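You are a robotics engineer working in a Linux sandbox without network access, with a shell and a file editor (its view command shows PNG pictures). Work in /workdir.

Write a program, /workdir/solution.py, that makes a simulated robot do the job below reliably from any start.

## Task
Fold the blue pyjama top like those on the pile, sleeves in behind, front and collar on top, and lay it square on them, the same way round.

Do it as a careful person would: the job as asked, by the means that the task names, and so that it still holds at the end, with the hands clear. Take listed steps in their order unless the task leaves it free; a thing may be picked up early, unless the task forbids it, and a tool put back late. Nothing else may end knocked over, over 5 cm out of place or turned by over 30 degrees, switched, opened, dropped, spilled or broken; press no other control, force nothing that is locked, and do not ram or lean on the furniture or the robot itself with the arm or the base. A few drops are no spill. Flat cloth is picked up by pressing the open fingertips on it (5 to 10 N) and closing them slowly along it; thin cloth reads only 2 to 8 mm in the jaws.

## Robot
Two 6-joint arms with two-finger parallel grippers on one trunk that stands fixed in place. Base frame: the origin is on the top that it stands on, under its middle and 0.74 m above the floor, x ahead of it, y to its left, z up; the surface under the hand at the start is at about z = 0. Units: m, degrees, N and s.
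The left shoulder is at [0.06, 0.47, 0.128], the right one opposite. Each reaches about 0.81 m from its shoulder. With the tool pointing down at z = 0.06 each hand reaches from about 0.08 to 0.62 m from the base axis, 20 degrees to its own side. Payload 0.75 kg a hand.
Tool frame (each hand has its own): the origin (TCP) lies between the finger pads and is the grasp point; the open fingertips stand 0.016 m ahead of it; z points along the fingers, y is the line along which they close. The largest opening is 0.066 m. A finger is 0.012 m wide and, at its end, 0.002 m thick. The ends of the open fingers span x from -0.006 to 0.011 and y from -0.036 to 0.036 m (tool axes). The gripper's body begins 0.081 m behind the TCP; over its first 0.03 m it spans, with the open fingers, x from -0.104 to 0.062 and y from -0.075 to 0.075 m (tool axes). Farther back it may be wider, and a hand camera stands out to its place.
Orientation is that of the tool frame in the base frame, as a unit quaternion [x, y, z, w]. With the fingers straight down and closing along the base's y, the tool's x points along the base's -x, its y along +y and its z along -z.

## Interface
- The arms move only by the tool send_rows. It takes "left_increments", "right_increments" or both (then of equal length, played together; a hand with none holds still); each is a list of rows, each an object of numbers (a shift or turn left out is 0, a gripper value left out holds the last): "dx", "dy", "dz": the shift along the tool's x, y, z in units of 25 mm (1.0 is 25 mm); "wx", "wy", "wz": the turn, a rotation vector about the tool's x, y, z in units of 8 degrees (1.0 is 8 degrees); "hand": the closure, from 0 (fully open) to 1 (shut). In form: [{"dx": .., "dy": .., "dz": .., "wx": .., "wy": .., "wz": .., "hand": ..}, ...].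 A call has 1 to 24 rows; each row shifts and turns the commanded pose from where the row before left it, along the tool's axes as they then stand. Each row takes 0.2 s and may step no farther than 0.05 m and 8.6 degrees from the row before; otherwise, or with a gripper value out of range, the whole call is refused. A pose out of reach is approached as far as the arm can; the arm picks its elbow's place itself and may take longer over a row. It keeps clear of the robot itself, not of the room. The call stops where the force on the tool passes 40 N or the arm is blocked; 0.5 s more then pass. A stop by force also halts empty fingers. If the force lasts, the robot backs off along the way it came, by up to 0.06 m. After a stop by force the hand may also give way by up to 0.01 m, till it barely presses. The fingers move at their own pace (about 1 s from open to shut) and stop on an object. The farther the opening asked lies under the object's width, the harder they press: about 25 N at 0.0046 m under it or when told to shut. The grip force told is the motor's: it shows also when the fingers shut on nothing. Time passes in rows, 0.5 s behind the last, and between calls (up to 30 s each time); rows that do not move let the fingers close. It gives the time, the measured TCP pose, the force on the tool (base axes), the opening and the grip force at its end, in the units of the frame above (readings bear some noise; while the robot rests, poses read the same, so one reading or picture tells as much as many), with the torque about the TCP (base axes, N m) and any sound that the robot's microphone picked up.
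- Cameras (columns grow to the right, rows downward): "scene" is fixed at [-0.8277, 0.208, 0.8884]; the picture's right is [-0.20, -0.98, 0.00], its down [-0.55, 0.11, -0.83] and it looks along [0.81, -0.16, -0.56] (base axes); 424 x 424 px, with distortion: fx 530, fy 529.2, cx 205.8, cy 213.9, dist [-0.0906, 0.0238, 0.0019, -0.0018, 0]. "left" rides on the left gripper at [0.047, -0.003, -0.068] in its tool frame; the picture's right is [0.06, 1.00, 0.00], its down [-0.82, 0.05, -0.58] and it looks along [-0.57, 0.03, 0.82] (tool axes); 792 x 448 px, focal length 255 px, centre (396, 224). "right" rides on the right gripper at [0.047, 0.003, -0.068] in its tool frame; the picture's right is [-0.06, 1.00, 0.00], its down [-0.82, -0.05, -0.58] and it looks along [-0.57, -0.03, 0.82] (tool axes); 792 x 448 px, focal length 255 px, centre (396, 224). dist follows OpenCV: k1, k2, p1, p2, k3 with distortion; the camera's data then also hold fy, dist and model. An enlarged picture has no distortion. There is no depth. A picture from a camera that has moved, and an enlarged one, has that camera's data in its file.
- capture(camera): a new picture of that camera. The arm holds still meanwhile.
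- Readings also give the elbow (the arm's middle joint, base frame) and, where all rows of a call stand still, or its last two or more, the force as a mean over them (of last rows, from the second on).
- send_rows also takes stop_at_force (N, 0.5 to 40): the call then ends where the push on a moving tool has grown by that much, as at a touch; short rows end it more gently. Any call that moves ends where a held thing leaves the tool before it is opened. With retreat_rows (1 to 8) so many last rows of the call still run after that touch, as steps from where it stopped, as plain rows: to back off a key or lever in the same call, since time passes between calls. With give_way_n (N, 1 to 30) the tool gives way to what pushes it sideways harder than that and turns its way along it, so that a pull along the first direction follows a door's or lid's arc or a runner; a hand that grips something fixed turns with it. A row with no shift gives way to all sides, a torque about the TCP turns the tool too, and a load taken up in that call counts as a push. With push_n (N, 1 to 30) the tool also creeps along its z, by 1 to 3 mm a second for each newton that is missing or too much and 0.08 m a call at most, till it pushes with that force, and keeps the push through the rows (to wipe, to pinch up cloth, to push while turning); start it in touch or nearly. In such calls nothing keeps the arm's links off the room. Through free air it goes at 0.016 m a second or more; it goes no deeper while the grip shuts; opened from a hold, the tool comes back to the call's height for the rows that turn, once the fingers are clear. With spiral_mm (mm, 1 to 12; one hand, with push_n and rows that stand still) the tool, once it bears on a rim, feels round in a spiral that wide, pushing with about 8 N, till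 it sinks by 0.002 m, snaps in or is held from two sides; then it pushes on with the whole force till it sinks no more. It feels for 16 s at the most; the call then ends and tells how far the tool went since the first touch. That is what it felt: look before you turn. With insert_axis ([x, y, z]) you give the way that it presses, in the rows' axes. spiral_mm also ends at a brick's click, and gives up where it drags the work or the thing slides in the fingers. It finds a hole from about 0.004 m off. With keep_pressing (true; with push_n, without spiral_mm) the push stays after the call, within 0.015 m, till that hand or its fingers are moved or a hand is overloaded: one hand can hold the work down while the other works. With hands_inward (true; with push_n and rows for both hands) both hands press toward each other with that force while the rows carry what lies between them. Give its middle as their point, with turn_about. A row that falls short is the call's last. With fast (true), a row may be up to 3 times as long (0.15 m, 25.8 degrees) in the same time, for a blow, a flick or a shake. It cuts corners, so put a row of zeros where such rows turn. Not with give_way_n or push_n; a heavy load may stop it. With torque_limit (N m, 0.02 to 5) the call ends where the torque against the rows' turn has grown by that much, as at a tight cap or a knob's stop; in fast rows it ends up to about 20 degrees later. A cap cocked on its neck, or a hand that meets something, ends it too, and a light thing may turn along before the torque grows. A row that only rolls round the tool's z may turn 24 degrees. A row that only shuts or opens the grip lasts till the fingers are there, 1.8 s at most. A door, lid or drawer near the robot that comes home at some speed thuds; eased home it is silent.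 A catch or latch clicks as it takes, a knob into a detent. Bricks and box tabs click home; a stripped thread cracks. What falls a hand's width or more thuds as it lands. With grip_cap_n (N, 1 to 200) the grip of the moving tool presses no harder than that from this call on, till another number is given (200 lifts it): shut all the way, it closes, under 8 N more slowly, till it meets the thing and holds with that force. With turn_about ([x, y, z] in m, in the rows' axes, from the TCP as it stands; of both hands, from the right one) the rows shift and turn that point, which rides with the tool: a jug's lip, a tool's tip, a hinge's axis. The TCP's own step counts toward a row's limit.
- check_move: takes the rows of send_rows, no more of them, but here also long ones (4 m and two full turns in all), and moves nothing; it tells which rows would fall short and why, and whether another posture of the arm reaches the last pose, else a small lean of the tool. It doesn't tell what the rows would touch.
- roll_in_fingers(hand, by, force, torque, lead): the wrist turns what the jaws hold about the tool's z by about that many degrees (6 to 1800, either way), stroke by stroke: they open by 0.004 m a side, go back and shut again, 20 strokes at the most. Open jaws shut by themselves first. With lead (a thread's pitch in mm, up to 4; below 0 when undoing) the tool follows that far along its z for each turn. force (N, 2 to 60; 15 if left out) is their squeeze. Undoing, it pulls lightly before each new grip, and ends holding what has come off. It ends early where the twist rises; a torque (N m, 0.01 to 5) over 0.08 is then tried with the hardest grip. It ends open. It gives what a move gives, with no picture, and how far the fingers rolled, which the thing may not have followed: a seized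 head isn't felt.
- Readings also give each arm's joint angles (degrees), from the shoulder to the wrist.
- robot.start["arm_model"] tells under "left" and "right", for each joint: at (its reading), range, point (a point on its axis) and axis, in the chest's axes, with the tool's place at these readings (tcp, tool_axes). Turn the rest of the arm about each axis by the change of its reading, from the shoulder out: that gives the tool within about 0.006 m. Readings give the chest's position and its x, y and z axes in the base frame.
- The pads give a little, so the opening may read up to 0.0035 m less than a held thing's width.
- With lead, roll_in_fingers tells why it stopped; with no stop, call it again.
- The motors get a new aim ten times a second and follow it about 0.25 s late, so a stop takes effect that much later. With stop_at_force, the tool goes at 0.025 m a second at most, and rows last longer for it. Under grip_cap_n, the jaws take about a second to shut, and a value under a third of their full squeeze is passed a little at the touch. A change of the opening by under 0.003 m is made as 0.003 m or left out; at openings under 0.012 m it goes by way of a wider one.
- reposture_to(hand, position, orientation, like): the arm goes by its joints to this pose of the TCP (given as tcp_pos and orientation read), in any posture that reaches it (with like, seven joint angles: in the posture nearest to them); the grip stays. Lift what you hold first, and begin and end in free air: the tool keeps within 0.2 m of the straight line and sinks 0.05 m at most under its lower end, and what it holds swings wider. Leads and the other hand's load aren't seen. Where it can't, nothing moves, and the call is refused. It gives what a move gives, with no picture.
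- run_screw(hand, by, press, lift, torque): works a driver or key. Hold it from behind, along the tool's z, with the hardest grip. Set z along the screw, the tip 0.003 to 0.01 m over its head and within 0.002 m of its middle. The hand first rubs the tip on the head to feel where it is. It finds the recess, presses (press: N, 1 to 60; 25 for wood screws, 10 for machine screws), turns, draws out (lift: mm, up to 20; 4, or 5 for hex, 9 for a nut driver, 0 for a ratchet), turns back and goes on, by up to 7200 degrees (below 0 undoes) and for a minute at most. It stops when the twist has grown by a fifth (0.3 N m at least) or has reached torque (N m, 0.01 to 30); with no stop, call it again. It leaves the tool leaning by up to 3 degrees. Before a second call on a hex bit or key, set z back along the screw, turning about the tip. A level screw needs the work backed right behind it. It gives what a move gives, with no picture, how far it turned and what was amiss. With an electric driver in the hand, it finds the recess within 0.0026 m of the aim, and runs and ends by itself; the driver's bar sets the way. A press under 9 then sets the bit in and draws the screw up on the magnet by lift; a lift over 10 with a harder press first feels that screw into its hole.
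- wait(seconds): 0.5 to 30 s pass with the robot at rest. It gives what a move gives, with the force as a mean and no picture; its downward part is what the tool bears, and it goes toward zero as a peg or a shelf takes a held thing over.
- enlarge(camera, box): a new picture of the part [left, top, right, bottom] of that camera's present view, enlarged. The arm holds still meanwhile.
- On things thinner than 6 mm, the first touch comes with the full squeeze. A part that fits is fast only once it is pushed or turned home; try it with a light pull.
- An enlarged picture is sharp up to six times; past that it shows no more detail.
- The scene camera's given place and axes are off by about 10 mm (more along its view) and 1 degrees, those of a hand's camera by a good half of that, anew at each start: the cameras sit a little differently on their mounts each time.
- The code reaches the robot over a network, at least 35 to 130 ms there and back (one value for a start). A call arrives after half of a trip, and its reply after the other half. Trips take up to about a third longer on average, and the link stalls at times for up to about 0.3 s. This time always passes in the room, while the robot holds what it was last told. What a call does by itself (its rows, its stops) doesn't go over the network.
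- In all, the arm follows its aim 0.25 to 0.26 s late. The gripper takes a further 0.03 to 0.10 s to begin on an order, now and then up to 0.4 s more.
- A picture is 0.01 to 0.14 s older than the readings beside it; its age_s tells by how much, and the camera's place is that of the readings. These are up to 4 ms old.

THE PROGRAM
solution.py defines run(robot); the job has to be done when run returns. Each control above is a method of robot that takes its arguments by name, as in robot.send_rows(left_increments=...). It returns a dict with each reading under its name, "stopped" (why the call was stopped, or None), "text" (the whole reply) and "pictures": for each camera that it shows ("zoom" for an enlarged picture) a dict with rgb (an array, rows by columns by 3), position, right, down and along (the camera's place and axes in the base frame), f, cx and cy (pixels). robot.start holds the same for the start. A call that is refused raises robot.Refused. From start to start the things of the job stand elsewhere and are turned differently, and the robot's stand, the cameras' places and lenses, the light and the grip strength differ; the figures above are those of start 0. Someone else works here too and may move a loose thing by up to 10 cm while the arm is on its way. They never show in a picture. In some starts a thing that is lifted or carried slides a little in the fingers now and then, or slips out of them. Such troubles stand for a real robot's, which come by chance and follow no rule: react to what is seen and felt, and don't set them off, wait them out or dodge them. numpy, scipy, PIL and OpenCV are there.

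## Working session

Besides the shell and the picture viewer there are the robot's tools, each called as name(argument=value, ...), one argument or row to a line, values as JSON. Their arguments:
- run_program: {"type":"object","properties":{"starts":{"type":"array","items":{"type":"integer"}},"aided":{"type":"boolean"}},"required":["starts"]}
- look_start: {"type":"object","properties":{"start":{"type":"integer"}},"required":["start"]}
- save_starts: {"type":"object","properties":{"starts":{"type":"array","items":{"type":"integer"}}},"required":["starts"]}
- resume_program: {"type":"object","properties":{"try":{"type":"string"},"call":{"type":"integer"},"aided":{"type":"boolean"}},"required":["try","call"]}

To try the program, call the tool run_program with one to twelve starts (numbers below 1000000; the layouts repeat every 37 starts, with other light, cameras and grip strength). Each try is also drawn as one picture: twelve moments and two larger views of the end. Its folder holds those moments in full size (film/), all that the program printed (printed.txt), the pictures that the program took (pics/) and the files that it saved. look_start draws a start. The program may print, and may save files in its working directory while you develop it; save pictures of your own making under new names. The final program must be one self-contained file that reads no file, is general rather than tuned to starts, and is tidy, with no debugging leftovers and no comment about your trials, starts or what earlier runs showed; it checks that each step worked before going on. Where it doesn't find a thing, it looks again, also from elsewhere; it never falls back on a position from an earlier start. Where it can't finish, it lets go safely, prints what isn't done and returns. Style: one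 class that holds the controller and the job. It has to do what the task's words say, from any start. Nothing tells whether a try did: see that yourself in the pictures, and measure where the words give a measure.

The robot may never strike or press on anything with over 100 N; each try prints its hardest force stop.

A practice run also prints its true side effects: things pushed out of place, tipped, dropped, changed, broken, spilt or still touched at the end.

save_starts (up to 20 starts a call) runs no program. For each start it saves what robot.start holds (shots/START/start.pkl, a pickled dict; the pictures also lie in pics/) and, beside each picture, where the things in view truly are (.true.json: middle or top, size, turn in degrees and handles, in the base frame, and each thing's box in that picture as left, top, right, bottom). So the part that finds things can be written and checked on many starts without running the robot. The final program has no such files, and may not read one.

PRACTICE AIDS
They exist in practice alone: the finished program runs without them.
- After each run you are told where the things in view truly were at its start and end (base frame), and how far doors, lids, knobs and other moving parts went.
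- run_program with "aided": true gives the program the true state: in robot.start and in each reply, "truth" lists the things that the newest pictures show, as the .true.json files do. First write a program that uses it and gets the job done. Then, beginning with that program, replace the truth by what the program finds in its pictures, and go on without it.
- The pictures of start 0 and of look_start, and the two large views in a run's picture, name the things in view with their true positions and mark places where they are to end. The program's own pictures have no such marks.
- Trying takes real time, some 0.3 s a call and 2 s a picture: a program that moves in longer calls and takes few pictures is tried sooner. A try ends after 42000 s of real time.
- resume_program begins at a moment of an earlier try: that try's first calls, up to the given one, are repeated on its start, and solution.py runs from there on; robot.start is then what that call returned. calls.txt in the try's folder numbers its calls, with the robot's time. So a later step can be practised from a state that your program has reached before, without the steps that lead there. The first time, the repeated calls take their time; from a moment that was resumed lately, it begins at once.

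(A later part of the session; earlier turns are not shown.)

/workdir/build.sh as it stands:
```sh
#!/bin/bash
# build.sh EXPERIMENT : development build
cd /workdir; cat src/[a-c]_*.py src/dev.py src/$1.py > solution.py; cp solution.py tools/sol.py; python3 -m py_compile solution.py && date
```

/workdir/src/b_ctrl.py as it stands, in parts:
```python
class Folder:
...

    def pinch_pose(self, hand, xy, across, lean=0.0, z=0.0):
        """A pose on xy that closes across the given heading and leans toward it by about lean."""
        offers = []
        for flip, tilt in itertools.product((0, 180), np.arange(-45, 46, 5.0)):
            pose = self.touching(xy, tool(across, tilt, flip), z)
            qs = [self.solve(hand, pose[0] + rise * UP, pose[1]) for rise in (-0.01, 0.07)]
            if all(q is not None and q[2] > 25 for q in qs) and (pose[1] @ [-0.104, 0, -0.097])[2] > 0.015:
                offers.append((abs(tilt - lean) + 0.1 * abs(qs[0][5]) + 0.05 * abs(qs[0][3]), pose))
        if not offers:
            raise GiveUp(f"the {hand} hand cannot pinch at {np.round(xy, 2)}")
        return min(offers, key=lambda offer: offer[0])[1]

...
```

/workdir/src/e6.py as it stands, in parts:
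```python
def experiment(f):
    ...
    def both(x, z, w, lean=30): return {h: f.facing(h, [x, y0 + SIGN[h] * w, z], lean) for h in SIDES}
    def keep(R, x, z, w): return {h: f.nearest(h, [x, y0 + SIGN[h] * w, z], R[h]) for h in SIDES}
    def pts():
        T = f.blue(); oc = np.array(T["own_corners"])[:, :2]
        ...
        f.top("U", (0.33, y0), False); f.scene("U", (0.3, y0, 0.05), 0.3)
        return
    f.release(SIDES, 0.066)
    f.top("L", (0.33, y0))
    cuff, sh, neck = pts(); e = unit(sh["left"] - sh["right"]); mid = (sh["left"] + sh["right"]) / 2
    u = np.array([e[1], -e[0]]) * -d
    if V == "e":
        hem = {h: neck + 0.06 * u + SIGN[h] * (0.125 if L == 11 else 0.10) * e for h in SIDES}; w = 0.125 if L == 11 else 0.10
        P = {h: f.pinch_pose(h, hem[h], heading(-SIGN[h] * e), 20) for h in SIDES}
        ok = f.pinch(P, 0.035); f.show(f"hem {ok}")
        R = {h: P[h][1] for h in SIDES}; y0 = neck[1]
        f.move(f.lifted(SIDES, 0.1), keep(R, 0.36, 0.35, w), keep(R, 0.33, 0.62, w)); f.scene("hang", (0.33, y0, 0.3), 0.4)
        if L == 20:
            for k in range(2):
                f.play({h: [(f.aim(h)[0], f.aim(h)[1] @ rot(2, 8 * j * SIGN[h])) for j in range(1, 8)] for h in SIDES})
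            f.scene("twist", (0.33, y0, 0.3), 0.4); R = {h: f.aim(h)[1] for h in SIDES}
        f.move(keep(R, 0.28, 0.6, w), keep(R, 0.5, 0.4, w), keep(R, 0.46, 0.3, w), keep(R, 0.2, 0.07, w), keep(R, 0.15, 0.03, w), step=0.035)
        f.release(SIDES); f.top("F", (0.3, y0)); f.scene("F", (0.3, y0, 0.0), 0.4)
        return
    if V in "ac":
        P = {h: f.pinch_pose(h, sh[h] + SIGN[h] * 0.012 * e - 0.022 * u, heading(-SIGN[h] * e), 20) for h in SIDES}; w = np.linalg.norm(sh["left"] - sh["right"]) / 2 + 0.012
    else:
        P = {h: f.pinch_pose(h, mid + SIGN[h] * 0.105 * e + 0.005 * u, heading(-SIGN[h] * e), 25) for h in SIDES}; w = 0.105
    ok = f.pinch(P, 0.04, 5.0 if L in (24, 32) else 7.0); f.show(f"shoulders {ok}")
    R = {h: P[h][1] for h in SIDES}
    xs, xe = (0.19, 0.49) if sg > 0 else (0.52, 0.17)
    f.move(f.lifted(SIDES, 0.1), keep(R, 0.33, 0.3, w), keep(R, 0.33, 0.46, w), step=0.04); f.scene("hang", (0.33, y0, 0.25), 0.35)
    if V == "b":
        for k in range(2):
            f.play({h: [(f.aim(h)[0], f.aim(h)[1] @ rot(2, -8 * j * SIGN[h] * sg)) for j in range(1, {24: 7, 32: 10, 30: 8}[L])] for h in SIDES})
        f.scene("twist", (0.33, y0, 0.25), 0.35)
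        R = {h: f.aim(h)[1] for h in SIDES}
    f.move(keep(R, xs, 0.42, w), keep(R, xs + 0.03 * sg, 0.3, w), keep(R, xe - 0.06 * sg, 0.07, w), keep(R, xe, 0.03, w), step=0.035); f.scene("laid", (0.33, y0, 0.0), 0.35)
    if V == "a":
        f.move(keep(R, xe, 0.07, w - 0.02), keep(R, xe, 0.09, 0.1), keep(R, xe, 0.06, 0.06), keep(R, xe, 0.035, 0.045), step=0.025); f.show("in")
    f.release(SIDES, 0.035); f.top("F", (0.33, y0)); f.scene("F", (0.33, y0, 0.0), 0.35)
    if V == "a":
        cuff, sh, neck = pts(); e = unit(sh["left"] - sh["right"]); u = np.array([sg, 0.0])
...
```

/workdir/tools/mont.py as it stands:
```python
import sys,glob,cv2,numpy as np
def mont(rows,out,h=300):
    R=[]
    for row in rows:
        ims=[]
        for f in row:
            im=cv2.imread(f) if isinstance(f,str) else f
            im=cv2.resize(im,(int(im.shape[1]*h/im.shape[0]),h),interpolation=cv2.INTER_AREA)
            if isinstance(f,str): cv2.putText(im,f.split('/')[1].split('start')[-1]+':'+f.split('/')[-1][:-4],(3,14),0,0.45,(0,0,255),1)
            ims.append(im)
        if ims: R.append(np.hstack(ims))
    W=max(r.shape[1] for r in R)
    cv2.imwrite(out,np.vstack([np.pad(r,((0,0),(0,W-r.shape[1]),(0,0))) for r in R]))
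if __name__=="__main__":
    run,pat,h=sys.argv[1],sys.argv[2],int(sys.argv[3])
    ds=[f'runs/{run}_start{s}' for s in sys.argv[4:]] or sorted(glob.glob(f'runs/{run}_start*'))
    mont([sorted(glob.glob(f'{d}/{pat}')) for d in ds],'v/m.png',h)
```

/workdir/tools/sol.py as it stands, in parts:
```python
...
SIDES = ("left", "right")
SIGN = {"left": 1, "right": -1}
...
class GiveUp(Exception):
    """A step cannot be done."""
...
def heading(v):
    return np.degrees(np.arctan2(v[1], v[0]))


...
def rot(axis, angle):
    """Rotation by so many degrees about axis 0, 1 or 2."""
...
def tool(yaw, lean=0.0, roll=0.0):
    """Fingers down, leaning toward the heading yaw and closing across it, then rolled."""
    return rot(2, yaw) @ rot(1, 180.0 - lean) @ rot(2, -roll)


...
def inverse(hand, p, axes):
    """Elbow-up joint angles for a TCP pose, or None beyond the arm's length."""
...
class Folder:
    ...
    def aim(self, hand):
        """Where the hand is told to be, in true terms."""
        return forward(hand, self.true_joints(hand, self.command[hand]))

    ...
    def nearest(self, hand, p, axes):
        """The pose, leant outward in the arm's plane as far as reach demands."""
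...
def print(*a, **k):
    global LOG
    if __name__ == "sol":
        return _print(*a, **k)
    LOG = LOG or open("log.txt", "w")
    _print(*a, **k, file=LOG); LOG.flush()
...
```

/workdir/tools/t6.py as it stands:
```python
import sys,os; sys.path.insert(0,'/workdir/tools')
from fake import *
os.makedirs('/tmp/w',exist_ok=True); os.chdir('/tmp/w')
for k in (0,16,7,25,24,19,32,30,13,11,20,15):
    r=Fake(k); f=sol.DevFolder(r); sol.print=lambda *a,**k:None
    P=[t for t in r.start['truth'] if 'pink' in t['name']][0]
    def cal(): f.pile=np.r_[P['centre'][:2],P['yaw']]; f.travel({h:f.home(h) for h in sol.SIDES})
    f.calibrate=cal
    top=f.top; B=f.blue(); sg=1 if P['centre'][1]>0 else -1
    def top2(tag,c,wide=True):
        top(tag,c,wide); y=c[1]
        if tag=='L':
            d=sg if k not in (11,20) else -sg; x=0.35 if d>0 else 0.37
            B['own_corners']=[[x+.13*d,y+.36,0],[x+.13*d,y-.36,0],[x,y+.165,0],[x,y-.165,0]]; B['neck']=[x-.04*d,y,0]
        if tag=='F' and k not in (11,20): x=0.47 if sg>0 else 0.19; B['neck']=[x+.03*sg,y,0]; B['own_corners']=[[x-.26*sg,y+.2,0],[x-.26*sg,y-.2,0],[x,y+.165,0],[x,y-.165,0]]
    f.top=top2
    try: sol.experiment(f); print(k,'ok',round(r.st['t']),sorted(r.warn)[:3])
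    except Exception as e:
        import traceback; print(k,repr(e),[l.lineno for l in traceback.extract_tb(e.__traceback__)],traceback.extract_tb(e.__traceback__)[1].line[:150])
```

```bash
cd /workdir && python3 - <<'E'
s=open('src/e6.py').read()
s=s.replace("{24: 7, 32: 10, 30: 8}","{24: 6, 32: 10, 30: 8}").replace("8 * j * SIGN[h])) for j in range(1, 8)]","8 * j * SIGN[h])) for j in range(1, 6)]")
open('src/e6.py','w').write(s)
E
./build.sh e6; python3 tools/t6.py
```

```text
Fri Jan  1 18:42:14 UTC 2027
0 ok 71 []
16 ok 90 []
7 ok 73 []
25 ok 69 []
24 GiveUp('the right hand cannot reach [ 0.23 -0.02  0.07]') [17, 778, 729, 293] f.move(keep(R, xs, 0.42, w), keep(R, xs + 0.03 * sg, 0.3, w), keep(R, xe - 0.06 * sg, 0.07, w), keep(R, xe, 0.03, w), step=0.035); f.scene("laid", (0.
19 ok 94 ['right limit t=63 [0.35 0.27 0.07] [68. 72. 27.  1.  8. -1.]']
32 ok 56 []
30 ok 51 []
13 ok 88 []
11 ok 50 []
20 GiveUp('the left hand cannot reach [0.2  0.1  0.07]') [17, 762, 729, 293] f.move(keep(R, 0.28, 0.6, w), keep(R, 0.5, 0.4, w), keep(R, 0.46, 0.3, w), keep(R, 0.2, 0.07, w), keep(R, 0.15, 0.03, w), step=0.035)
15 ok 49 []
```

```bash
cd /workdir && python3 - <<'E'
s=open('src/e6.py').read()
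s=s.replace("    def keep(R, x, z, w): return {h: f.nearest(h, [x, y0 + SIGN[h] * w, z], R[h]) for h in SIDES}\n",'''    def one(h, p, R):
        for r in (0, 10, -10, 20, -20, 30, -30, 45, -45):
            try:
                pose = f.nearest(h, p, R @ rot(2, r)); q5 = inverse(h, *pose)[5]; now = inverse(h, *f.aim(h))[5]
                if abs(q5) < 160 and abs(q5 - now) < 150: return pose
            except GiveUp: pass
        raise GiveUp(str(p))
    def keep(R, x, z, w): return {h: one(h, [x, y0 + SIGN[h] * w, z], R[h]) for h in SIDES}
''').replace("{24: 6, 32: 10, 30: 8}","{24: 7, 32: 10, 30: 8}").replace("range(1, 6)]","range(1, 7)]")
open('src/e6.py','w').write(s)
E
./build.sh e6; python3 tools/t6.py
```

```text
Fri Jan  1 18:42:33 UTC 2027
0 ok 71 []
16 ok 90 []
7 ok 73 []
25 ok 69 []
24 GiveUp('[0.23, np.float64(-0.02499999999999998), 0.07]') [17, 785, 736, 735] f.move(keep(R, xs, 0.42, w), keep(R, xs + 0.03 * sg, 0.3, w), keep(R, xe - 0.06 * sg, 0.07, w), keep(R, xe, 0.03, w), step=0.035); f.scene("laid", (0.
19 ok 94 ['right limit t=63 [0.35 0.27 0.07] [68. 72. 27.  1.  8. -1.]']
32 ok 56 []
30 ok 51 []
13 ok 88 []
11 ok 50 []
20 GiveUp('[0.46, np.float64(0.1), 0.3]') [17, 769, 736, 735] f.move(keep(R, 0.28, 0.6, w), keep(R, 0.5, 0.4, w), keep(R, 0.46, 0.3, w), keep(R, 0.2, 0.07, w), keep(R, 0.15, 0.03, w), step=0.035)
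15 ok 49 []
```

```bash
cd /workdir && python3 - <<'E'
import sys; sys.path.insert(0,'tools')
from sol import *
for h in SIDES:
  for p in ([0.35,0.1*SIGN[h],0.02],[0.2,0.1*SIGN[h],0.02],[0.5,0.1*SIGN[h],0.02],[0.33,0.1*SIGN[h],0.46]):
    for roll in (0,90,-90):
      for lean in ((25,) if p[2]<.1 else (55,)):
        print(h,p,roll,inverse(h,np.array(p),tool(-90*SIGN[h],lean,roll)).round())
E
```

```text
left [0.35, 0.1, 0.02] 0 [ 45.  22. 105.  29.  38. -66.]
left [0.35, 0.1, 0.02] 90 [ 45.  22. 105.  29.  38.  24.]
left [0.35, 0.1, 0.02] -90 [  45.   22.  105.   29.   38. -156.]
left [0.2, 0.1, 0.02] 0 [ 64.   9. 126.  27.  24. -49.]
left [0.2, 0.1, 0.02] 90 [ 64.   9. 126.  27.  24.  41.]
left [0.2, 0.1, 0.02] -90 [  64.    9.  126.   27.   24. -139.]
left [0.5, 0.1, 0.02] 0 [ 33.  42.  69.  25.  57. -69.]
left [0.5, 0.1, 0.02] 90 [33. 42. 69. 25. 57. 21.]
left [0.5, 0.1, 0.02] -90 [  33.   42.   69.   25.   57. -159.]
left [0.33, 0.1, 0.46] 0 [ 37.   4.  56.  41.  82. -44.]
left [0.33, 0.1, 0.46] 90 [37.  4. 56. 41. 82. 46.]
left [0.33, 0.1, 0.46] -90 [  37.    4.   56.   41.   82. -134.]
right [0.35, -0.1, 0.02] 0 [ 45.  22. 105.  29.  38. -66.]
right [0.35, -0.1, 0.02] 90 [  45.   22.  105.   29.   38. -156.]
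right [0.35, -0.1, 0.02] -90 [ 45.  22. 105.  29.  38.  24.]
right [0.2, -0.1, 0.02] 0 [ 64.   9. 126.  27.  24. -49.]
right [0.2, -0.1, 0.02] 90 [  64.    9.  126.   27.   24. -139.]
right [0.2, -0.1, 0.02] -90 [ 64.   9. 126.  27.  24.  41.]
right [0.5, -0.1, 0.02] 0 [ 33.  42.  69.  25.  57. -69.]
right [0.5, -0.1, 0.02] 90 [  33.   42.   69.   25.   57. -159.]
right [0.5, -0.1, 0.02] -90 [33. 42. 69. 25. 57. 21.]
right [0.33, -0.1, 0.46] 0 [ 37.   4.  56.  41.  82. -44.]
right [0.33, -0.1, 0.46] 90 [  37.    4.   56.   41.   82. -134.]
right [0.33, -0.1, 0.46] -90 [37.  4. 56. 41. 82. 46.]
```

```bash
cd /workdir && python3 - <<'E'
s=open('src/b_ctrl.py').read()
s=s.replace("def pinch_pose(self, hand, xy, across, lean=0.0, z=0.0):","def pinch_pose(self, hand, xy, across, lean=0.0, z=0.0, flips=(0, 180)):").replace("itertools.product((0, 180), np.arange(-45","itertools.product(flips, np.arange(-45")
open('src/b_ctrl.py','w').write(s)
s=open('src/e6.py').read()
s=s.replace("heading(-SIGN[h] * e), 25) for h in SIDES}; w = 0.105","heading(-SIGN[h] * e), 25, 0, (0,) if sg > 0 else (180,)) for h in SIDES}; w = 0.105")
s=s.replace("f.pinch_pose(h, hem[h], heading(-SIGN[h] * e), 20)","f.pinch_pose(h, hem[h], heading(-SIGN[h] * e), 20, 0, (0,) if L == 11 else (180,))")
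s=s.replace("{24: 7, 32: 10, 30: 8}","{24: 11, 32: 12, 30: 8}").replace("range(1, 7)]","range(1, 11)]")
open('src/e6.py','w').write(s)
E
./build.sh e6; python3 tools/t6.py
```

```text
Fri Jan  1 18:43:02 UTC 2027
0 ok 71 []
16 ok 90 []
7 ok 73 []
25 ok 69 []
24 GiveUp('[0.23, np.float64(-0.02499999999999998), 0.07]') [17, 785, 736, 735] f.move(keep(R, xs, 0.42, w), keep(R, xs + 0.03 * sg, 0.3, w), keep(R, xe - 0.06 * sg, 0.07, w), keep(R, xe, 0.03, w), step=0.035); f.scene("laid", (0.
19 ok 94 ['right limit t=63 [0.35 0.27 0.07] [68. 72. 27.  1.  8. -1.]']
32 ok 58 []
30 ok 51 []
13 ok 88 []
11 ok 50 []
20 GiveUp('[0.2, np.float64(0.1), 0.07]') [17, 769, 736, 735] f.move(keep(R, 0.28, 0.6, w), keep(R, 0.5, 0.4, w), keep(R, 0.46, 0.3, w), keep(R, 0.2, 0.07, w), keep(R, 0.15, 0.03, w), step=0.035)
15 ok 49 []
```

```bash
cd /workdir && python3 - <<'E'
s=open('src/e6.py').read()
s=s.replace('''0.35)
        R = {h: f.aim(h)[1] for h in SIDES}''','''0.35)
        R = {h: R[h] @ rot(2, -16 * ({24: 11, 32: 12, 30: 8}[L] - 1) * SIGN[h] * sg) for h in SIDES}''')
s=s.replace("0.4); R = {h: f.aim(h)[1] for h in SIDES}","0.4); R = {h: R[h] @ rot(2, 160 * SIGN[h]) for h in SIDES}")
s=s.replace("abs(q5 - now) < 150","abs(q5 - now) < 100")
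open('src/e6.py','w').write(s)
E
./build.sh e6; python3 tools/t6.py
```

```text
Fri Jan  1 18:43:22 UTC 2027
0 ok 71 []
16 ok 90 []
7 ok 73 []
25 ok 69 []
24 ok 54 []
19 ok 94 ['right limit t=63 [0.35 0.27 0.07] [68. 72. 27.  1.  8. -1.]']
32 ok 58 []
30 ok 51 []
13 ok 88 []
11 ok 50 []
20 ok 57 []
15 ok 49 []
```

run_program(
  starts=[0,16,7,25,24,19,32,30,13,11,20,15],
  aided=true,
)

```text
start 0: the program ran to its end; ended at 145 s after 128 calls; force stops 1, the hardest at 52 N; side effects: none; picture: runs/009_start0/film.png
truly, at the start (base frame, m): blue pyjama top middle [0.176, 0.142, 0.028], its own corners (two of the hem, then the upper outer ends) [[0.2, 0.235, 0.004], [0.214, 0.025, 0.002], [0.168, 0.127, 0.001], [0.153, 0.139, 0.001]], the middle of its top edge [0.245, 0.11, 0.002], 16% lying open; dial middle [0.548, -0.64, 0.048], turned to 0.0 degrees (shut 0.0, open 355.0); kitchen timer middle [0.548, -0.64, 0.017], turned -105.0 degrees; folded pink pyjama top middle [0.159, -0.26, 0.039], turned -100.0 degrees; folded green pyjama top middle [0.171, -0.25, 0.013], turned -103.0 degrees
truly, at the end (base frame, m): blue pyjama top middle [0.34, 0.024, 0.013], its own corners (two of the hem, then the upper outer ends) [[0.348, 0.238, 0.007], [0.395, -0.046, 0.001], [0.194, 0.041, 0.011], [0.423, 0.02, 0.001]], the middle of its top edge [0.319, 0.059, 0.001], 36% lying open; folded pink pyjama top middle [0.148, -0.251, 0.039], turned -100.0 degrees; folded green pyjama top middle [0.161, -0.242, 0.013], turned -103.0 degrees
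truly, parts that move: dial turns from 0 (shut) to 355 (open) degrees: 0 at the start, 0 to 0 on the way, 0 at the end

start 16: the program ran to its end; ended at 176 s after 146 calls; force stops 1, the hardest at 40 N; side effects: none; picture: runs/009_start16/film.png
truly, at the start (base frame, m): blue pyjama top middle [0.157, 0.157, 0.028], its own corners (two of the hem, then the upper outer ends) [[0.205, 0.239, 0.004], [0.162, 0.034, 0.002], [0.145, 0.144, 0.001], [0.134, 0.16, 0.001]], the middle of its top edge [0.215, 0.107, 0.002], 16% lying open; dial middle [0.548, -0.54, 0.048], turned to 0.0 degrees (shut 0.0, open 355.0); kitchen timer middle [0.548, -0.54, 0.017], turned -105.0 degrees; folded pink pyjama top middle [0.234, -0.289, 0.039], turned -92.0 degrees; folded green pyjama top middle [0.24, -0.276, 0.013], turned -95.0 degrees
truly, at the end (base frame, m): blue pyjama top middle [0.374, 0.07, 0.011], its own corners (two of the hem, then the upper outer ends) [[0.494, 0.077, 0.015], [0.525, 0.117, 0.013], [0.299, -0.02, 0.025], [0.215, 0.108, 0.021]], the middle of its top edge [0.278, 0.055, 0.006], 45% lying open; folded pink pyjama top middle [0.237, -0.29, 0.039], turned -90.0 degrees; folded green pyjama top middle [0.24, -0.277, 0.013], turned -93.0 degrees
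truly, parts that move: dial turns from 0 (shut) to 355 (open) degrees: 0 at the start, 0 to 0 on the way, 0 at the end

start 7: the program ran to its end; ended at 165 s after 129 calls; force stops 0; side effects: none; picture: runs/009_start7/film.png
truly, at the start (base frame, m): blue pyjama top middle [0.28, -0.08, 0.028], its own corners (two of the hem, then the upper outer ends) [[0.293, -0.174, 0.004], [0.201, 0.015, 0.002], [0.283, -0.062, 0.001], [0.301, -0.068, 0.001]], the middle of its top edge [0.204, -0.076, 0.002], 15% lying open; folded pink pyjama top middle [0.305, 0.389, 0.039], turned 118.0 degrees; folded green pyjama top middle [0.313, 0.37, 0.013], turned 115.0 degrees
truly, at the end (base frame, m): blue pyjama top middle [0.373, 0.007, 0.013], its own corners (two of the hem, then the upper outer ends) [[0.215, -0.161, 0.005], [0.191, 0.142, 0.005], [0.393, 0.089, 0.012], [0.442, -0.076, 0.022]], the middle of its top edge [0.342, 0.007, 0.002], 38% lying open; folded pink pyjama top middle [0.305, 0.389, 0.039], turned 118.0 degrees; folded green pyjama top middle [0.313, 0.37, 0.013], turned 115.0 degrees
truly, parts that move: dial turns from 0 (shut) to 355 (open) degrees: 0 at the start, 0 to 0 on the way, 0 at the end

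start 25: the program ran to its end; ended at 156 s after 129 calls; force stops 0; side effects: none; picture: runs/009_start25/film.png
truly, at the start (base frame, m): blue pyjama top middle [0.304, 0.0, 0.028], its own corners (two of the hem, then the upper outer ends) [[0.28, -0.093, 0.004], [0.266, 0.117, 0.002], [0.312, 0.015, 0.001], [0.327, 0.003, 0.001]], the middle of its top edge [0.235, 0.032, 0.002], 16% lying open; folded pink pyjama top middle [0.327, 0.395, 0.039], turned 59.0 degrees; folded green pyjama top middle [0.311, 0.392, 0.013], turned 56.0 degrees
truly, at the end (base frame, m): blue pyjama top middle [0.338, 0.004, 0.013], its own corners (two of the hem, then the upper outer ends) [[0.158, -0.134, 0.005], [0.167, 0.123, 0.009], [0.362, 0.064, 0.001], [0.36, -0.059, 0.001]], the middle of its top edge [0.37, -0.003, 0.003], 38% lying open; folded pink pyjama top middle [0.327, 0.395, 0.039], turned 59.0 degrees; folded green pyjama top middle [0.311, 0.392, 0.013], turned 56.0 degrees

start 24: the program ran to its end; ended at 126 s after 115 calls; force stops 0; side effects: none; picture: runs/009_start24/film.png
truly, at the start (base frame, m): blue pyjama top middle [0.176, 0.076, 0.028], its own corners (two of the hem, then the upper outer ends) [[0.178, 0.172, 0.004], [0.24, -0.028, 0.002], [0.171, 0.06, 0.001], [0.154, 0.068, 0.001]], the middle of its top edge [0.25, 0.061, 0.002], 15% lying open; dial middle [0.548, -0.64, 0.048], turned to 0.0 degrees (shut 0.0, open 355.0); kitchen timer middle [0.548, -0.64, 0.017], turned -105.0 degrees; folded pink pyjama top middle [0.255, -0.26, 0.039], turned -111.0 degrees; folded green pyjama top middle [0.269, -0.253, 0.013], turned -114.0 degrees
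truly, at the end (base frame, m): blue pyjama top middle [0.346, 0.076, 0.008], its own corners (two of the hem, then the upper outer ends) [[0.457, 0.206, 0.002], [0.536, -0.031, 0.007], [0.203, -0.023, 0.034], [0.207, 0.152, 0.015]], the middle of its top edge [0.141, 0.042, 0.002], 59% lying open; folded pink pyjama top middle [0.26, -0.262, 0.039], turned -108.0 degrees; folded green pyjama top middle [0.273, -0.255, 0.013], turned -111.0 degrees
truly, parts that move: dial turns from 0 (shut) to 355 (open) degrees: 0 at the start, 0 to 0 on the way, 0 at the end

start 19: the program ran to its end; ended at 179 s after 148 calls; force stops 0; side effects: none; picture: runs/009_start19/film.png
truly, at the start (base frame, m): blue pyjama top middle [0.15, 0.179, 0.028], its own corners (two of the hem, then the upper outer ends) [[0.147, 0.275, 0.004], [0.218, 0.078, 0.002], [0.146, 0.162, 0.001], [0.128, 0.17, 0.001]], the middle of its top edge [0.225, 0.168, 0.002], 16% lying open; dial middle [0.548, -0.54, 0.048], turned to 0.0 degrees (shut 0.0, open 355.0); kitchen timer middle [0.548, -0.54, 0.017], turned -105.0 degrees; folded pink pyjama top middle [0.249, -0.24, 0.039], turned -124.0 degrees; folded green pyjama top middle [0.266, -0.238, 0.013], turned -126.0 degrees
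truly, at the end (base frame, m): blue pyjama top middle [0.369, 0.081, 0.011], its own corners (two of the hem, then the upper outer ends) [[0.538, 0.083, 0.018], [0.492, 0.115, 0.017], [0.269, 0.011, 0.017], [0.3, 0.19, 0.029]], the middle of its top edge [0.272, 0.082, 0.006], 44% lying open; folded pink pyjama top middle [0.261, -0.249, 0.039], turned -119.0 degrees; folded green pyjama top middle [0.277, -0.246, 0.013], turned -122.0 degrees
truly, parts that move: dial turns from 0 (shut) to 355 (open) degrees: 0 at the start, 0 to 0 on the way, 0 at the end

start 32: the program ran to its end; ended at 140 s after 116 calls; force stops 0; side effects: none; picture: runs/009_start32/film.png
truly, at the start (base frame, m): blue pyjama top middle [0.263, -0.088, 0.028], its own corners (two of the hem, then the upper outer ends) [[0.272, -0.184, 0.004], [0.189, 0.009, 0.002], [0.267, -0.071, 0.001], [0.284, -0.078, 0.001]], the middle of its top edge [0.188, -0.081, 0.002], 15% lying open; folded pink pyjama top middle [0.315, 0.423, 0.039], turned 94.0 degrees; folded green pyjama top middle [0.317, 0.409, 0.013], turned 91.0 degrees
truly, at the end (base frame, m): blue pyjama top middle [0.363, 0.002, 0.012], its own corners (two of the hem, then the upper outer ends) [[0.146, -0.098, 0.002], [0.159, 0.098, 0.003], [0.455, 0.086, 0.048], [0.47, -0.068, 0.048]], the middle of its top edge [0.528, 0.008, 0.002], 43% lying open; folded pink pyjama top middle [0.315, 0.423, 0.039], turned 94.0 degrees; folded green pyjama top middle [0.317, 0.409, 0.013], turned 91.0 degrees

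start 30: the program ran to its end; ended at 118 s after 115 calls; force stops 0; side effects: none; picture: runs/009_start30/film.png
truly, at the start (base frame, m): blue pyjama top middle [0.266, -0.006, 0.028], its own corners (two of the hem, then the upper outer ends) [[0.256, -0.101, 0.004], [0.211, 0.104, 0.002], [0.272, 0.01, 0.001], [0.289, 0.0, 0.001]], the middle of its top edge [0.193, 0.015, 0.002], 16% lying open; folded pink pyjama top middle [0.313, 0.413, 0.039], turned 59.0 degrees; folded green pyjama top middle [0.297, 0.41, 0.013], turned 56.0 degrees
truly, at the end (base frame, m): blue pyjama top middle [0.342, -0.019, 0.01], its own corners (two of the hem, then the upper outer ends) [[0.131, -0.136, 0.003], [0.149, 0.122, 0.004], [0.452, 0.068, 0.017], [0.452, -0.081, 0.048]], the middle of its top edge [0.534, 0.002, -0.003], 53% lying open; folded pink pyjama top middle [0.313, 0.413, 0.039], turned 59.0 degrees; folded green pyjama top middle [0.297, 0.41, 0.013], turned 56.0 degrees
truly, parts that move: dial turns from 0 (shut) to 355 (open) degrees: 0 at the start, 0 to 0 on the way, 0 at the end

start 13: the program ran to its end; ended at 169 s after 145 calls; force stops 0; side effects: none; picture: runs/009_start13/film.png
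truly, at the start (base frame, m): blue pyjama top middle [0.308, 0.023, 0.028], its own corners (two of the hem, then the upper outer ends) [[0.283, -0.07, 0.004], [0.271, 0.14, 0.002], [0.317, 0.038, 0.001], [0.331, 0.025, 0.001]], the middle of its top edge [0.239, 0.056, 0.002], 16% lying open; folded pink pyjama top middle [0.319, 0.517, 0.039], turned 111.0 degrees; folded green pyjama top middle [0.329, 0.498, 0.013], turned 108.0 degrees
truly, at the end (base frame, m): blue pyjama top middle [0.294, 0.008, 0.015], its own corners (two of the hem, then the upper outer ends) [[0.153, 0.002, 0.006], [0.17, 0.021, 0.022], [0.371, 0.098, 0.03], [0.345, -0.043, 0.023]], the middle of its top edge [0.402, 0.007, 0.006], 35% lying open; folded pink pyjama top middle [0.319, 0.517, 0.039], turned 111.0 degrees; folded green pyjama top middle [0.329, 0.498, 0.013], turned 108.0 degrees

start 11: the program ran to its end; ended at 133 s after 112 calls; force stops 1, the hardest at 40 N; side effects: none; picture: runs/009_start11/film.png
truly, at the start (base frame, m): blue pyjama top middle [0.237, 0.094, 0.028], its own corners (two of the hem, then the upper outer ends) [[0.217, 0.0, 0.004], [0.195, 0.209, 0.002], [0.245, 0.109, 0.001], [0.26, 0.097, 0.001]], the middle of its top edge [0.167, 0.123, 0.002], 16% lying open; folded pink pyjama top middle [0.295, 0.447, 0.039], turned 77.0 degrees; folded green pyjama top middle [0.283, 0.438, 0.013], turned 74.0 degrees
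truly, at the end (base frame, m): blue pyjama top middle [0.338, -0.005, 0.009], its own corners (two of the hem, then the upper outer ends) [[0.324, -0.152, 0.006], [0.328, 0.09, 0.002], [0.479, 0.146, 0.006], [0.446, -0.158, 0.001]], the middle of its top edge [0.525, -0.016, 0.002], 66% lying open; folded pink pyjama top middle [0.317, 0.466, 0.039], turned 77.0 degrees; folded green pyjama top middle [0.304, 0.456, 0.013], turned 74.0 degrees

start 20: the program ran to its end; ended at 132 s after 115 calls; force stops 0; side effects: none; picture: runs/009_start20/film.png
truly, at the start (base frame, m): blue pyjama top middle [0.28, -0.152, 0.028], its own corners (two of the hem, then the upper outer ends) [[0.251, -0.243, 0.004], [0.248, -0.034, 0.002], [0.289, -0.137, 0.001], [0.303, -0.151, 0.001]], the middle of its top edge [0.213, -0.117, 0.002], 16% lying open; folded pink pyjama top middle [0.334, 0.342, 0.039], turned 113.0 degrees; folded green pyjama top middle [0.344, 0.323, 0.013], turned 110.0 degrees
truly, at the end (base frame, m): blue pyjama top middle [0.351, 0.018, 0.013], its own corners (two of the hem, then the upper outer ends) [[0.188, -0.37, 0.005], [0.223, 0.372, 0.023], [0.421, 0.189, 0.002], [0.421, -0.139, 0.005]], the middle of its top edge [0.464, 0.027, 0.003], 64% lying open; folded pink pyjama top middle [0.348, 0.344, 0.039], turned 101.0 degrees; folded green pyjama top middle [0.346, 0.323, 0.013], turned 110.0 degrees
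truly, parts that move: dial turns from 0 (shut) to 355 (open) degrees: 0 at the start, 0 to 0 on the way, 0 at the end

start 15: the program ran to its end; ended at 120 s after 105 calls; force stops 0; side effects: none; picture: runs/009_start15/film.png
truly, at the start (base frame, m): blue pyjama top middle [0.308, -0.074, 0.028], its own corners (two of the hem, then the upper outer ends) [[0.263, -0.158, 0.004], [0.3, 0.049, 0.002], [0.321, -0.061, 0.001], [0.332, -0.077, 0.001]], the middle of its top edge [0.25, -0.026, 0.002], 15% lying open; folded pink pyjama top middle [0.324, 0.323, 0.039], turned 122.0 degrees; folded green pyjama top middle [0.33, 0.303, 0.013], turned 119.0 degrees
truly, at the end (base frame, m): blue pyjama top middle [0.362, -0.025, 0.019], its own corners (two of the hem, then the upper outer ends) [[0.405, -0.036, 0.025], [0.356, 0.035, 0.041], [0.4, 0.049, 0.023], [0.383, -0.107, 0.035]], the middle of its top edge [0.411, -0.023, 0.002], 28% lying open; folded pink pyjama top middle [0.332, 0.317, 0.039], turned 121.0 degrees; folded green pyjama top middle [0.338, 0.298, 0.013], turned 118.0 degrees
```

```bash
cd /workdir; cat runs/009_start7/log.txt | cut -c1-230; for s in 0 16 11; do grep -h '#.*send_rows' runs/009_start$s/log.txt | cut -c1-250; done; python3 - <<'E'
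import sys; sys.path.insert(0,'tools')
from mont import mont
import glob,cv2
rows=[]
for s in (7,25):
    f=sorted(glob.glob(f'runs/009_start{s}/s*.jpg'))[1:]; rows+= [f[:4],f[4:]]
mont(rows,'v/m.png',380)
E
```

```text
/workdir/runs/009_start7 7
[cal] #72 t=61.4 wall=83 | l [0.328 0.526 0.359] e[-1.  1. -1.] Fz1.0 g66.0 | r [ 0.305 -0.359  0.316] e[ 5.  1. -4.] Fz4.2 g66.0
a [  0.307   0.388 118.405]
[heap] #78 t=67.8 wall=88 | l [0.285 0.236 0.335] e[ 1. -5. -6.] Fz5.3 g66.0 | r [ 0.281 -0.175  0.348] e[-2. -1.  3.] Fz-7.0 g66.0
      truth [[0.293, -0.174, 0.004], [0.201, 0.015, 0.002], [0.283, -0.062, 0.001], [0.301, -0.068, 0.001]] [0.204, -0.076, 0.002] 0.15 0.102
[cuffs True] #81 t=80.9 wall=475 | l [0.199 0.005 0.018] e[-7. -1.  7.] Fz9.0 g6.5 | r [ 0.294 -0.161  0.017] e[6. 3. 9.] Fz10.3 g6.1
[L] #94 t=102.0 wall=843 | l [0.339 0.322 0.372] e[ 5. -3.  1.] Fz4.0 g65.6 | r [ 0.333 -0.088  0.287] e[-0. -2.  2.] Fz-7.2 g66.0
      truth [[0.519, -0.383, 0.02], [0.534, 0.335, -0.115], [0.344, 0.166, 0.006], [0.333, -0.162, 0.015]] [0.293, 0.003, 0.006] 0.62 0.037
[shoulders True] #97 t=113.8 wall=960 | l [0.371 0.181 0.02 ] e[5. 2. 8.] Fz10.3 g4.1 | r [ 0.359 -0.173  0.019] e[ 5.  3. 10.] Fz10.1 g5.1
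[hang] #99 t=117.1 wall=999 | l [0.326 0.175 0.46 ] e[-4. -1. -0.] Fz-9.9 g3.7 | r [ 0.328 -0.179  0.462] e[-2. -3.  2.] Fz-9.6 g3.1
      truth [[0.328, -0.187, 0.139], [0.317, 0.201, 0.137], [0.32, 0.156, 0.446], [0.322, -0.166, 0.445]] [0.291, -0.003, 0.386] 0.15 0.462
[laid] #101 t=122.1 wall=1051 | l [0.486 0.179 0.031] e[-4.  3.  1.] Fz-0.1 g3.7 | r [ 0.486 -0.176  0.032] e[-4. -0.  2.] Fz-0.1 g3.1
      truth [[0.234, -0.197, 0.002], [0.235, 0.206, 0.002], [0.477, 0.159, 0.014], [0.478, -0.166, 0.014]] [0.412, -0.002, 0.006] 0.73 0.042
[in] #102 t=124.9 wall=1084 | l [0.508 0.073 0.034] e[18. 28. -1.] Fz0.0 g3.7 | r [ 0.506 -0.069  0.037] e[ 16. -24.   2.] Fz-0.1 g3.1
[F] #112 t=134.2 wall=1133 | l [0.322 0.31  0.373] e[-12. -15.   2.] Fz4.2 g65.6 | r [ 0.31  -0.074  0.303] e[-23.  12.  17.] Fz-7.5 g66.0
      truth [[0.277, -0.22, 0.006], [0.263, 0.223, 0.008], [0.493, 0.067, 0.034], [0.487, -0.067, 0.037]] [0.414, -0.001, 0.006] 0.62 0.045
[F] #113 t=134.2 wall=1134 | l [0.322 0.31  0.373] e[-12. -15.   2.] Fz4.2 g65.6 | r [ 0.31  -0.074  0.303] e[-23.  12.  17.] Fz-7.5 g66.0
      truth [[0.277, -0.22, 0.006], [0.263, 0.223, 0.008], [0.493, 0.067, 0.034], [0.487, -0.067, 0.037]] [0.414, -0.001, 0.006] 0.62 0.045
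[corners True] #117 t=146.9 wall=1259 | l [0.39  0.081 0.02 ] e[ 1. -0.  9.] Fz9.1 g4.1 | r [ 0.394 -0.073  0.021] e[ 5.  8. 13.] Fz9.1 g3.1
[hang2] #119 t=150.5 wall=1303 | l [0.329 0.083 0.46 ] e[-1.  3. -0.] Fz-9.9 g3.7 | r [ 0.324 -0.087  0.462] e[-6. -7.  2.] Fz-11.4 g3.1
      truth [[0.298, -0.126, 0.149], [0.301, 0.123, 0.131], [0.383, 0.079, 0.305], [0.376, -0.07, 0.374]] [0.348, -0.003, 0.277] 0.14 0.46
[F2] #128 t=164.2 wall=1379 | l [0.339 0.325 0.364] e[ 5. -0. -8.] Fz4.6 g66.0 | r [ 0.331 -0.086  0.288] e[-2. -0.  3.] Fz-6.9 g66.0
      truth [[0.215, -0.161, 0.005], [0.191, 0.142, 0.005], [0.393, 0.089, 0.012], [0.442, -0.076, 0.022]] [0.342, 0.007, 0.002] 0.38 0.049
[F2] #129 t=164.2 wall=1379 | l [0.339 0.325 0.364] e[ 5. -0. -8.] Fz4.6 g66.0 | r [ 0.331 -0.086  0.288] e[-2. -0.  3.] Fz-6.9 g66.0
      truth [[0.215, -0.161, 0.005], [0.191, 0.142, 0.005], [0.393, 0.089, 0.012], [0.442, -0.076, 0.022]] [0.342, 0.007, 0.002] 0.38 0.049
   #83 send_rows []: left hand out of reach, approached as far as the arm can: row 17 (row 17: the arm would meet the robot's body; short by 0.024 m and 2.0 degrees)
   #101 send_rows []: stops so far: 1, the hardest at 52 N | stopped in row 10 (right hand): the force on the tool passed its limit at 52 N (the readings are from after the stop) (hand on the other arm); the commanded pose is now the measured one
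   #102 send_rows []: stops so far: 1, the hardest at 52 N
   #103 send_rows []: stops so far: 1, the hardest at 52 N
   #104 send_rows ['fast']: stops so far: 1, the hardest at 52 N
   #108 send_rows ['fast']: stops so far: 1, the hardest at 52 N
   #113 send_rows ['fast']: stops so far: 1, the hardest at 52 N
   #114 send_rows []: stops so far: 1, the hardest at 52 N
   #115 send_rows ['push_n']: stops so far: 1, the hardest at 52 N
   #116 send_rows []: stops so far: 1, the hardest at 52 N | stopped in row 4 (left hand): the held thing left the tool; the commanded pose is now the measured one
   #118 send_rows []: stops so far: 1, the hardest at 52 N
   #119 send_rows []: stops so far: 1, the hardest at 52 N
   #120 send_rows []: stops so far: 1, the hardest at 52 N
   #121 send_rows []: stops so far: 1, the hardest at 52 N
   #122 send_rows ['fast']: stops so far: 1, the hardest at 52 N
   #125 send_rows ['fast']: stops so far: 1, the hardest at 52 N
   #84 send_rows []: left hand out of reach, approached as far as the arm can: row 18 (row 18: the arm would meet the robot's body; short by 0.023 m and 2.0 degrees) | stops so far: 1, the hardest at 40 N | stopped in row 18 (right hand): the force o
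   #85 send_rows []: stops so far: 1, the hardest at 40 N
   #86 send_rows []: stops so far: 1, the hardest at 40 N
   #87 send_rows ['fast']: stops so far: 1, the hardest at 40 N
   #91 send_rows ['fast']: stops so far: 1, the hardest at 40 N
   #95 send_rows ['fast']: stops so far: 1, the hardest at 40 N
   #96 send_rows []: stops so far: 1, the hardest at 40 N
   #97 send_rows ['push_n']: stops so far: 1, the hardest at 40 N
   #98 send_rows []: stops so far: 1, the hardest at 40 N
   #100 send_rows []: stops so far: 1, the hardest at 40 N
   #102 send_rows []: stops so far: 1, the hardest at 40 N
   #103 send_rows []: stops so far: 1, the hardest at 40 N
   #104 send_rows ['fast']: stops so far: 1, the hardest at 40 N
   #108 send_rows ['fast']: stops so far: 1, the hardest at 40 N
   #113 send_rows ['fast']: stops so far: 1, the hardest at 40 N
   #114 send_rows ['fast']: stops so far: 1, the hardest at 40 N
   #115 send_rows []: stops so far: 1, the hardest at 40 N
   #116 send_rows ['push_n']: stops so far: 1, the hardest at 40 N
   #117 send_rows []: stops so far: 1, the hardest at 40 N
   #119 send_rows []: stops so far: 1, the hardest at 40 N
   #120 send_rows []: stops so far: 1, the hardest at 40 N
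   #121 send_rows []: stops so far: 1, the hardest at 40 N
   #122 send_rows ['fast']: stops so far: 1, the hardest at 40 N
   #126 send_rows ['fast']: stops so far: 1, the hardest at 40 N
   #130 send_rows ['fast']: stops so far: 1, the hardest at 40 N
   #131 send_rows ['fast']: stops so far: 1, the hardest at 40 N
   #132 send_rows []: stops so far: 1, the hardest at 40 N
   #133 send_rows ['push_n']: stops so far: 1, the hardest at 40 N
   #134 send_rows []: stops so far: 1, the hardest at 40 N
   #136 send_rows []: stops so far: 1, the hardest at 40 N
   #137 send_rows []: stops so far: 1, the hardest at 40 N
   #138 send_rows []: stops so far: 1, the hardest at 40 N
   #139 send_rows ['fast']: stops so far: 1, the hardest at 40 N
   #143 send_rows ['fast']: stops so far: 1, the hardest at 40 N
   #81 send_rows ['push_n']: stopped in row 8 (left hand): the held thing left the tool; the commanded pose is now the measured one
   #84 send_rows []: left hand out of reach, approached as far as the arm can: row 18 (row 18: the arm would meet the robot's body; short by 0.018 m and 1.0 degrees) | right hand out of reach, approached as far as the arm can: row 18 (row 18: the arm
   #85 send_rows []: stops so far: 1, the hardest at 40 N
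   #86 send_rows []: stops so far: 1, the hardest at 40 N
   #87 send_rows ['fast']: stops so far: 1, the hardest at 40 N
   #91 send_rows ['fast']: stops so far: 1, the hardest at 40 N
   #95 send_rows ['fast']: stops so far: 1, the hardest at 40 N
   #96 send_rows []: stops so far: 1, the hardest at 40 N
   #97 send_rows ['push_n']: stops so far: 1, the hardest at 40 N
   #98 send_rows []: stops so far: 1, the hardest at 40 N
   #100 send_rows []: stops so far: 1, the hardest at 40 N
   #101 send_rows []: stops so far: 1, the hardest at 40 N
   #102 send_rows []: stops so far: 1, the hardest at 40 N
   #103 send_rows []: stops so far: 1, the hardest at 40 N
   #104 send_rows ['fast']: stops so far: 1, the hardest at 40 N
   #108 send_rows ['fast']: stops so far: 1, the hardest at 40 N
```

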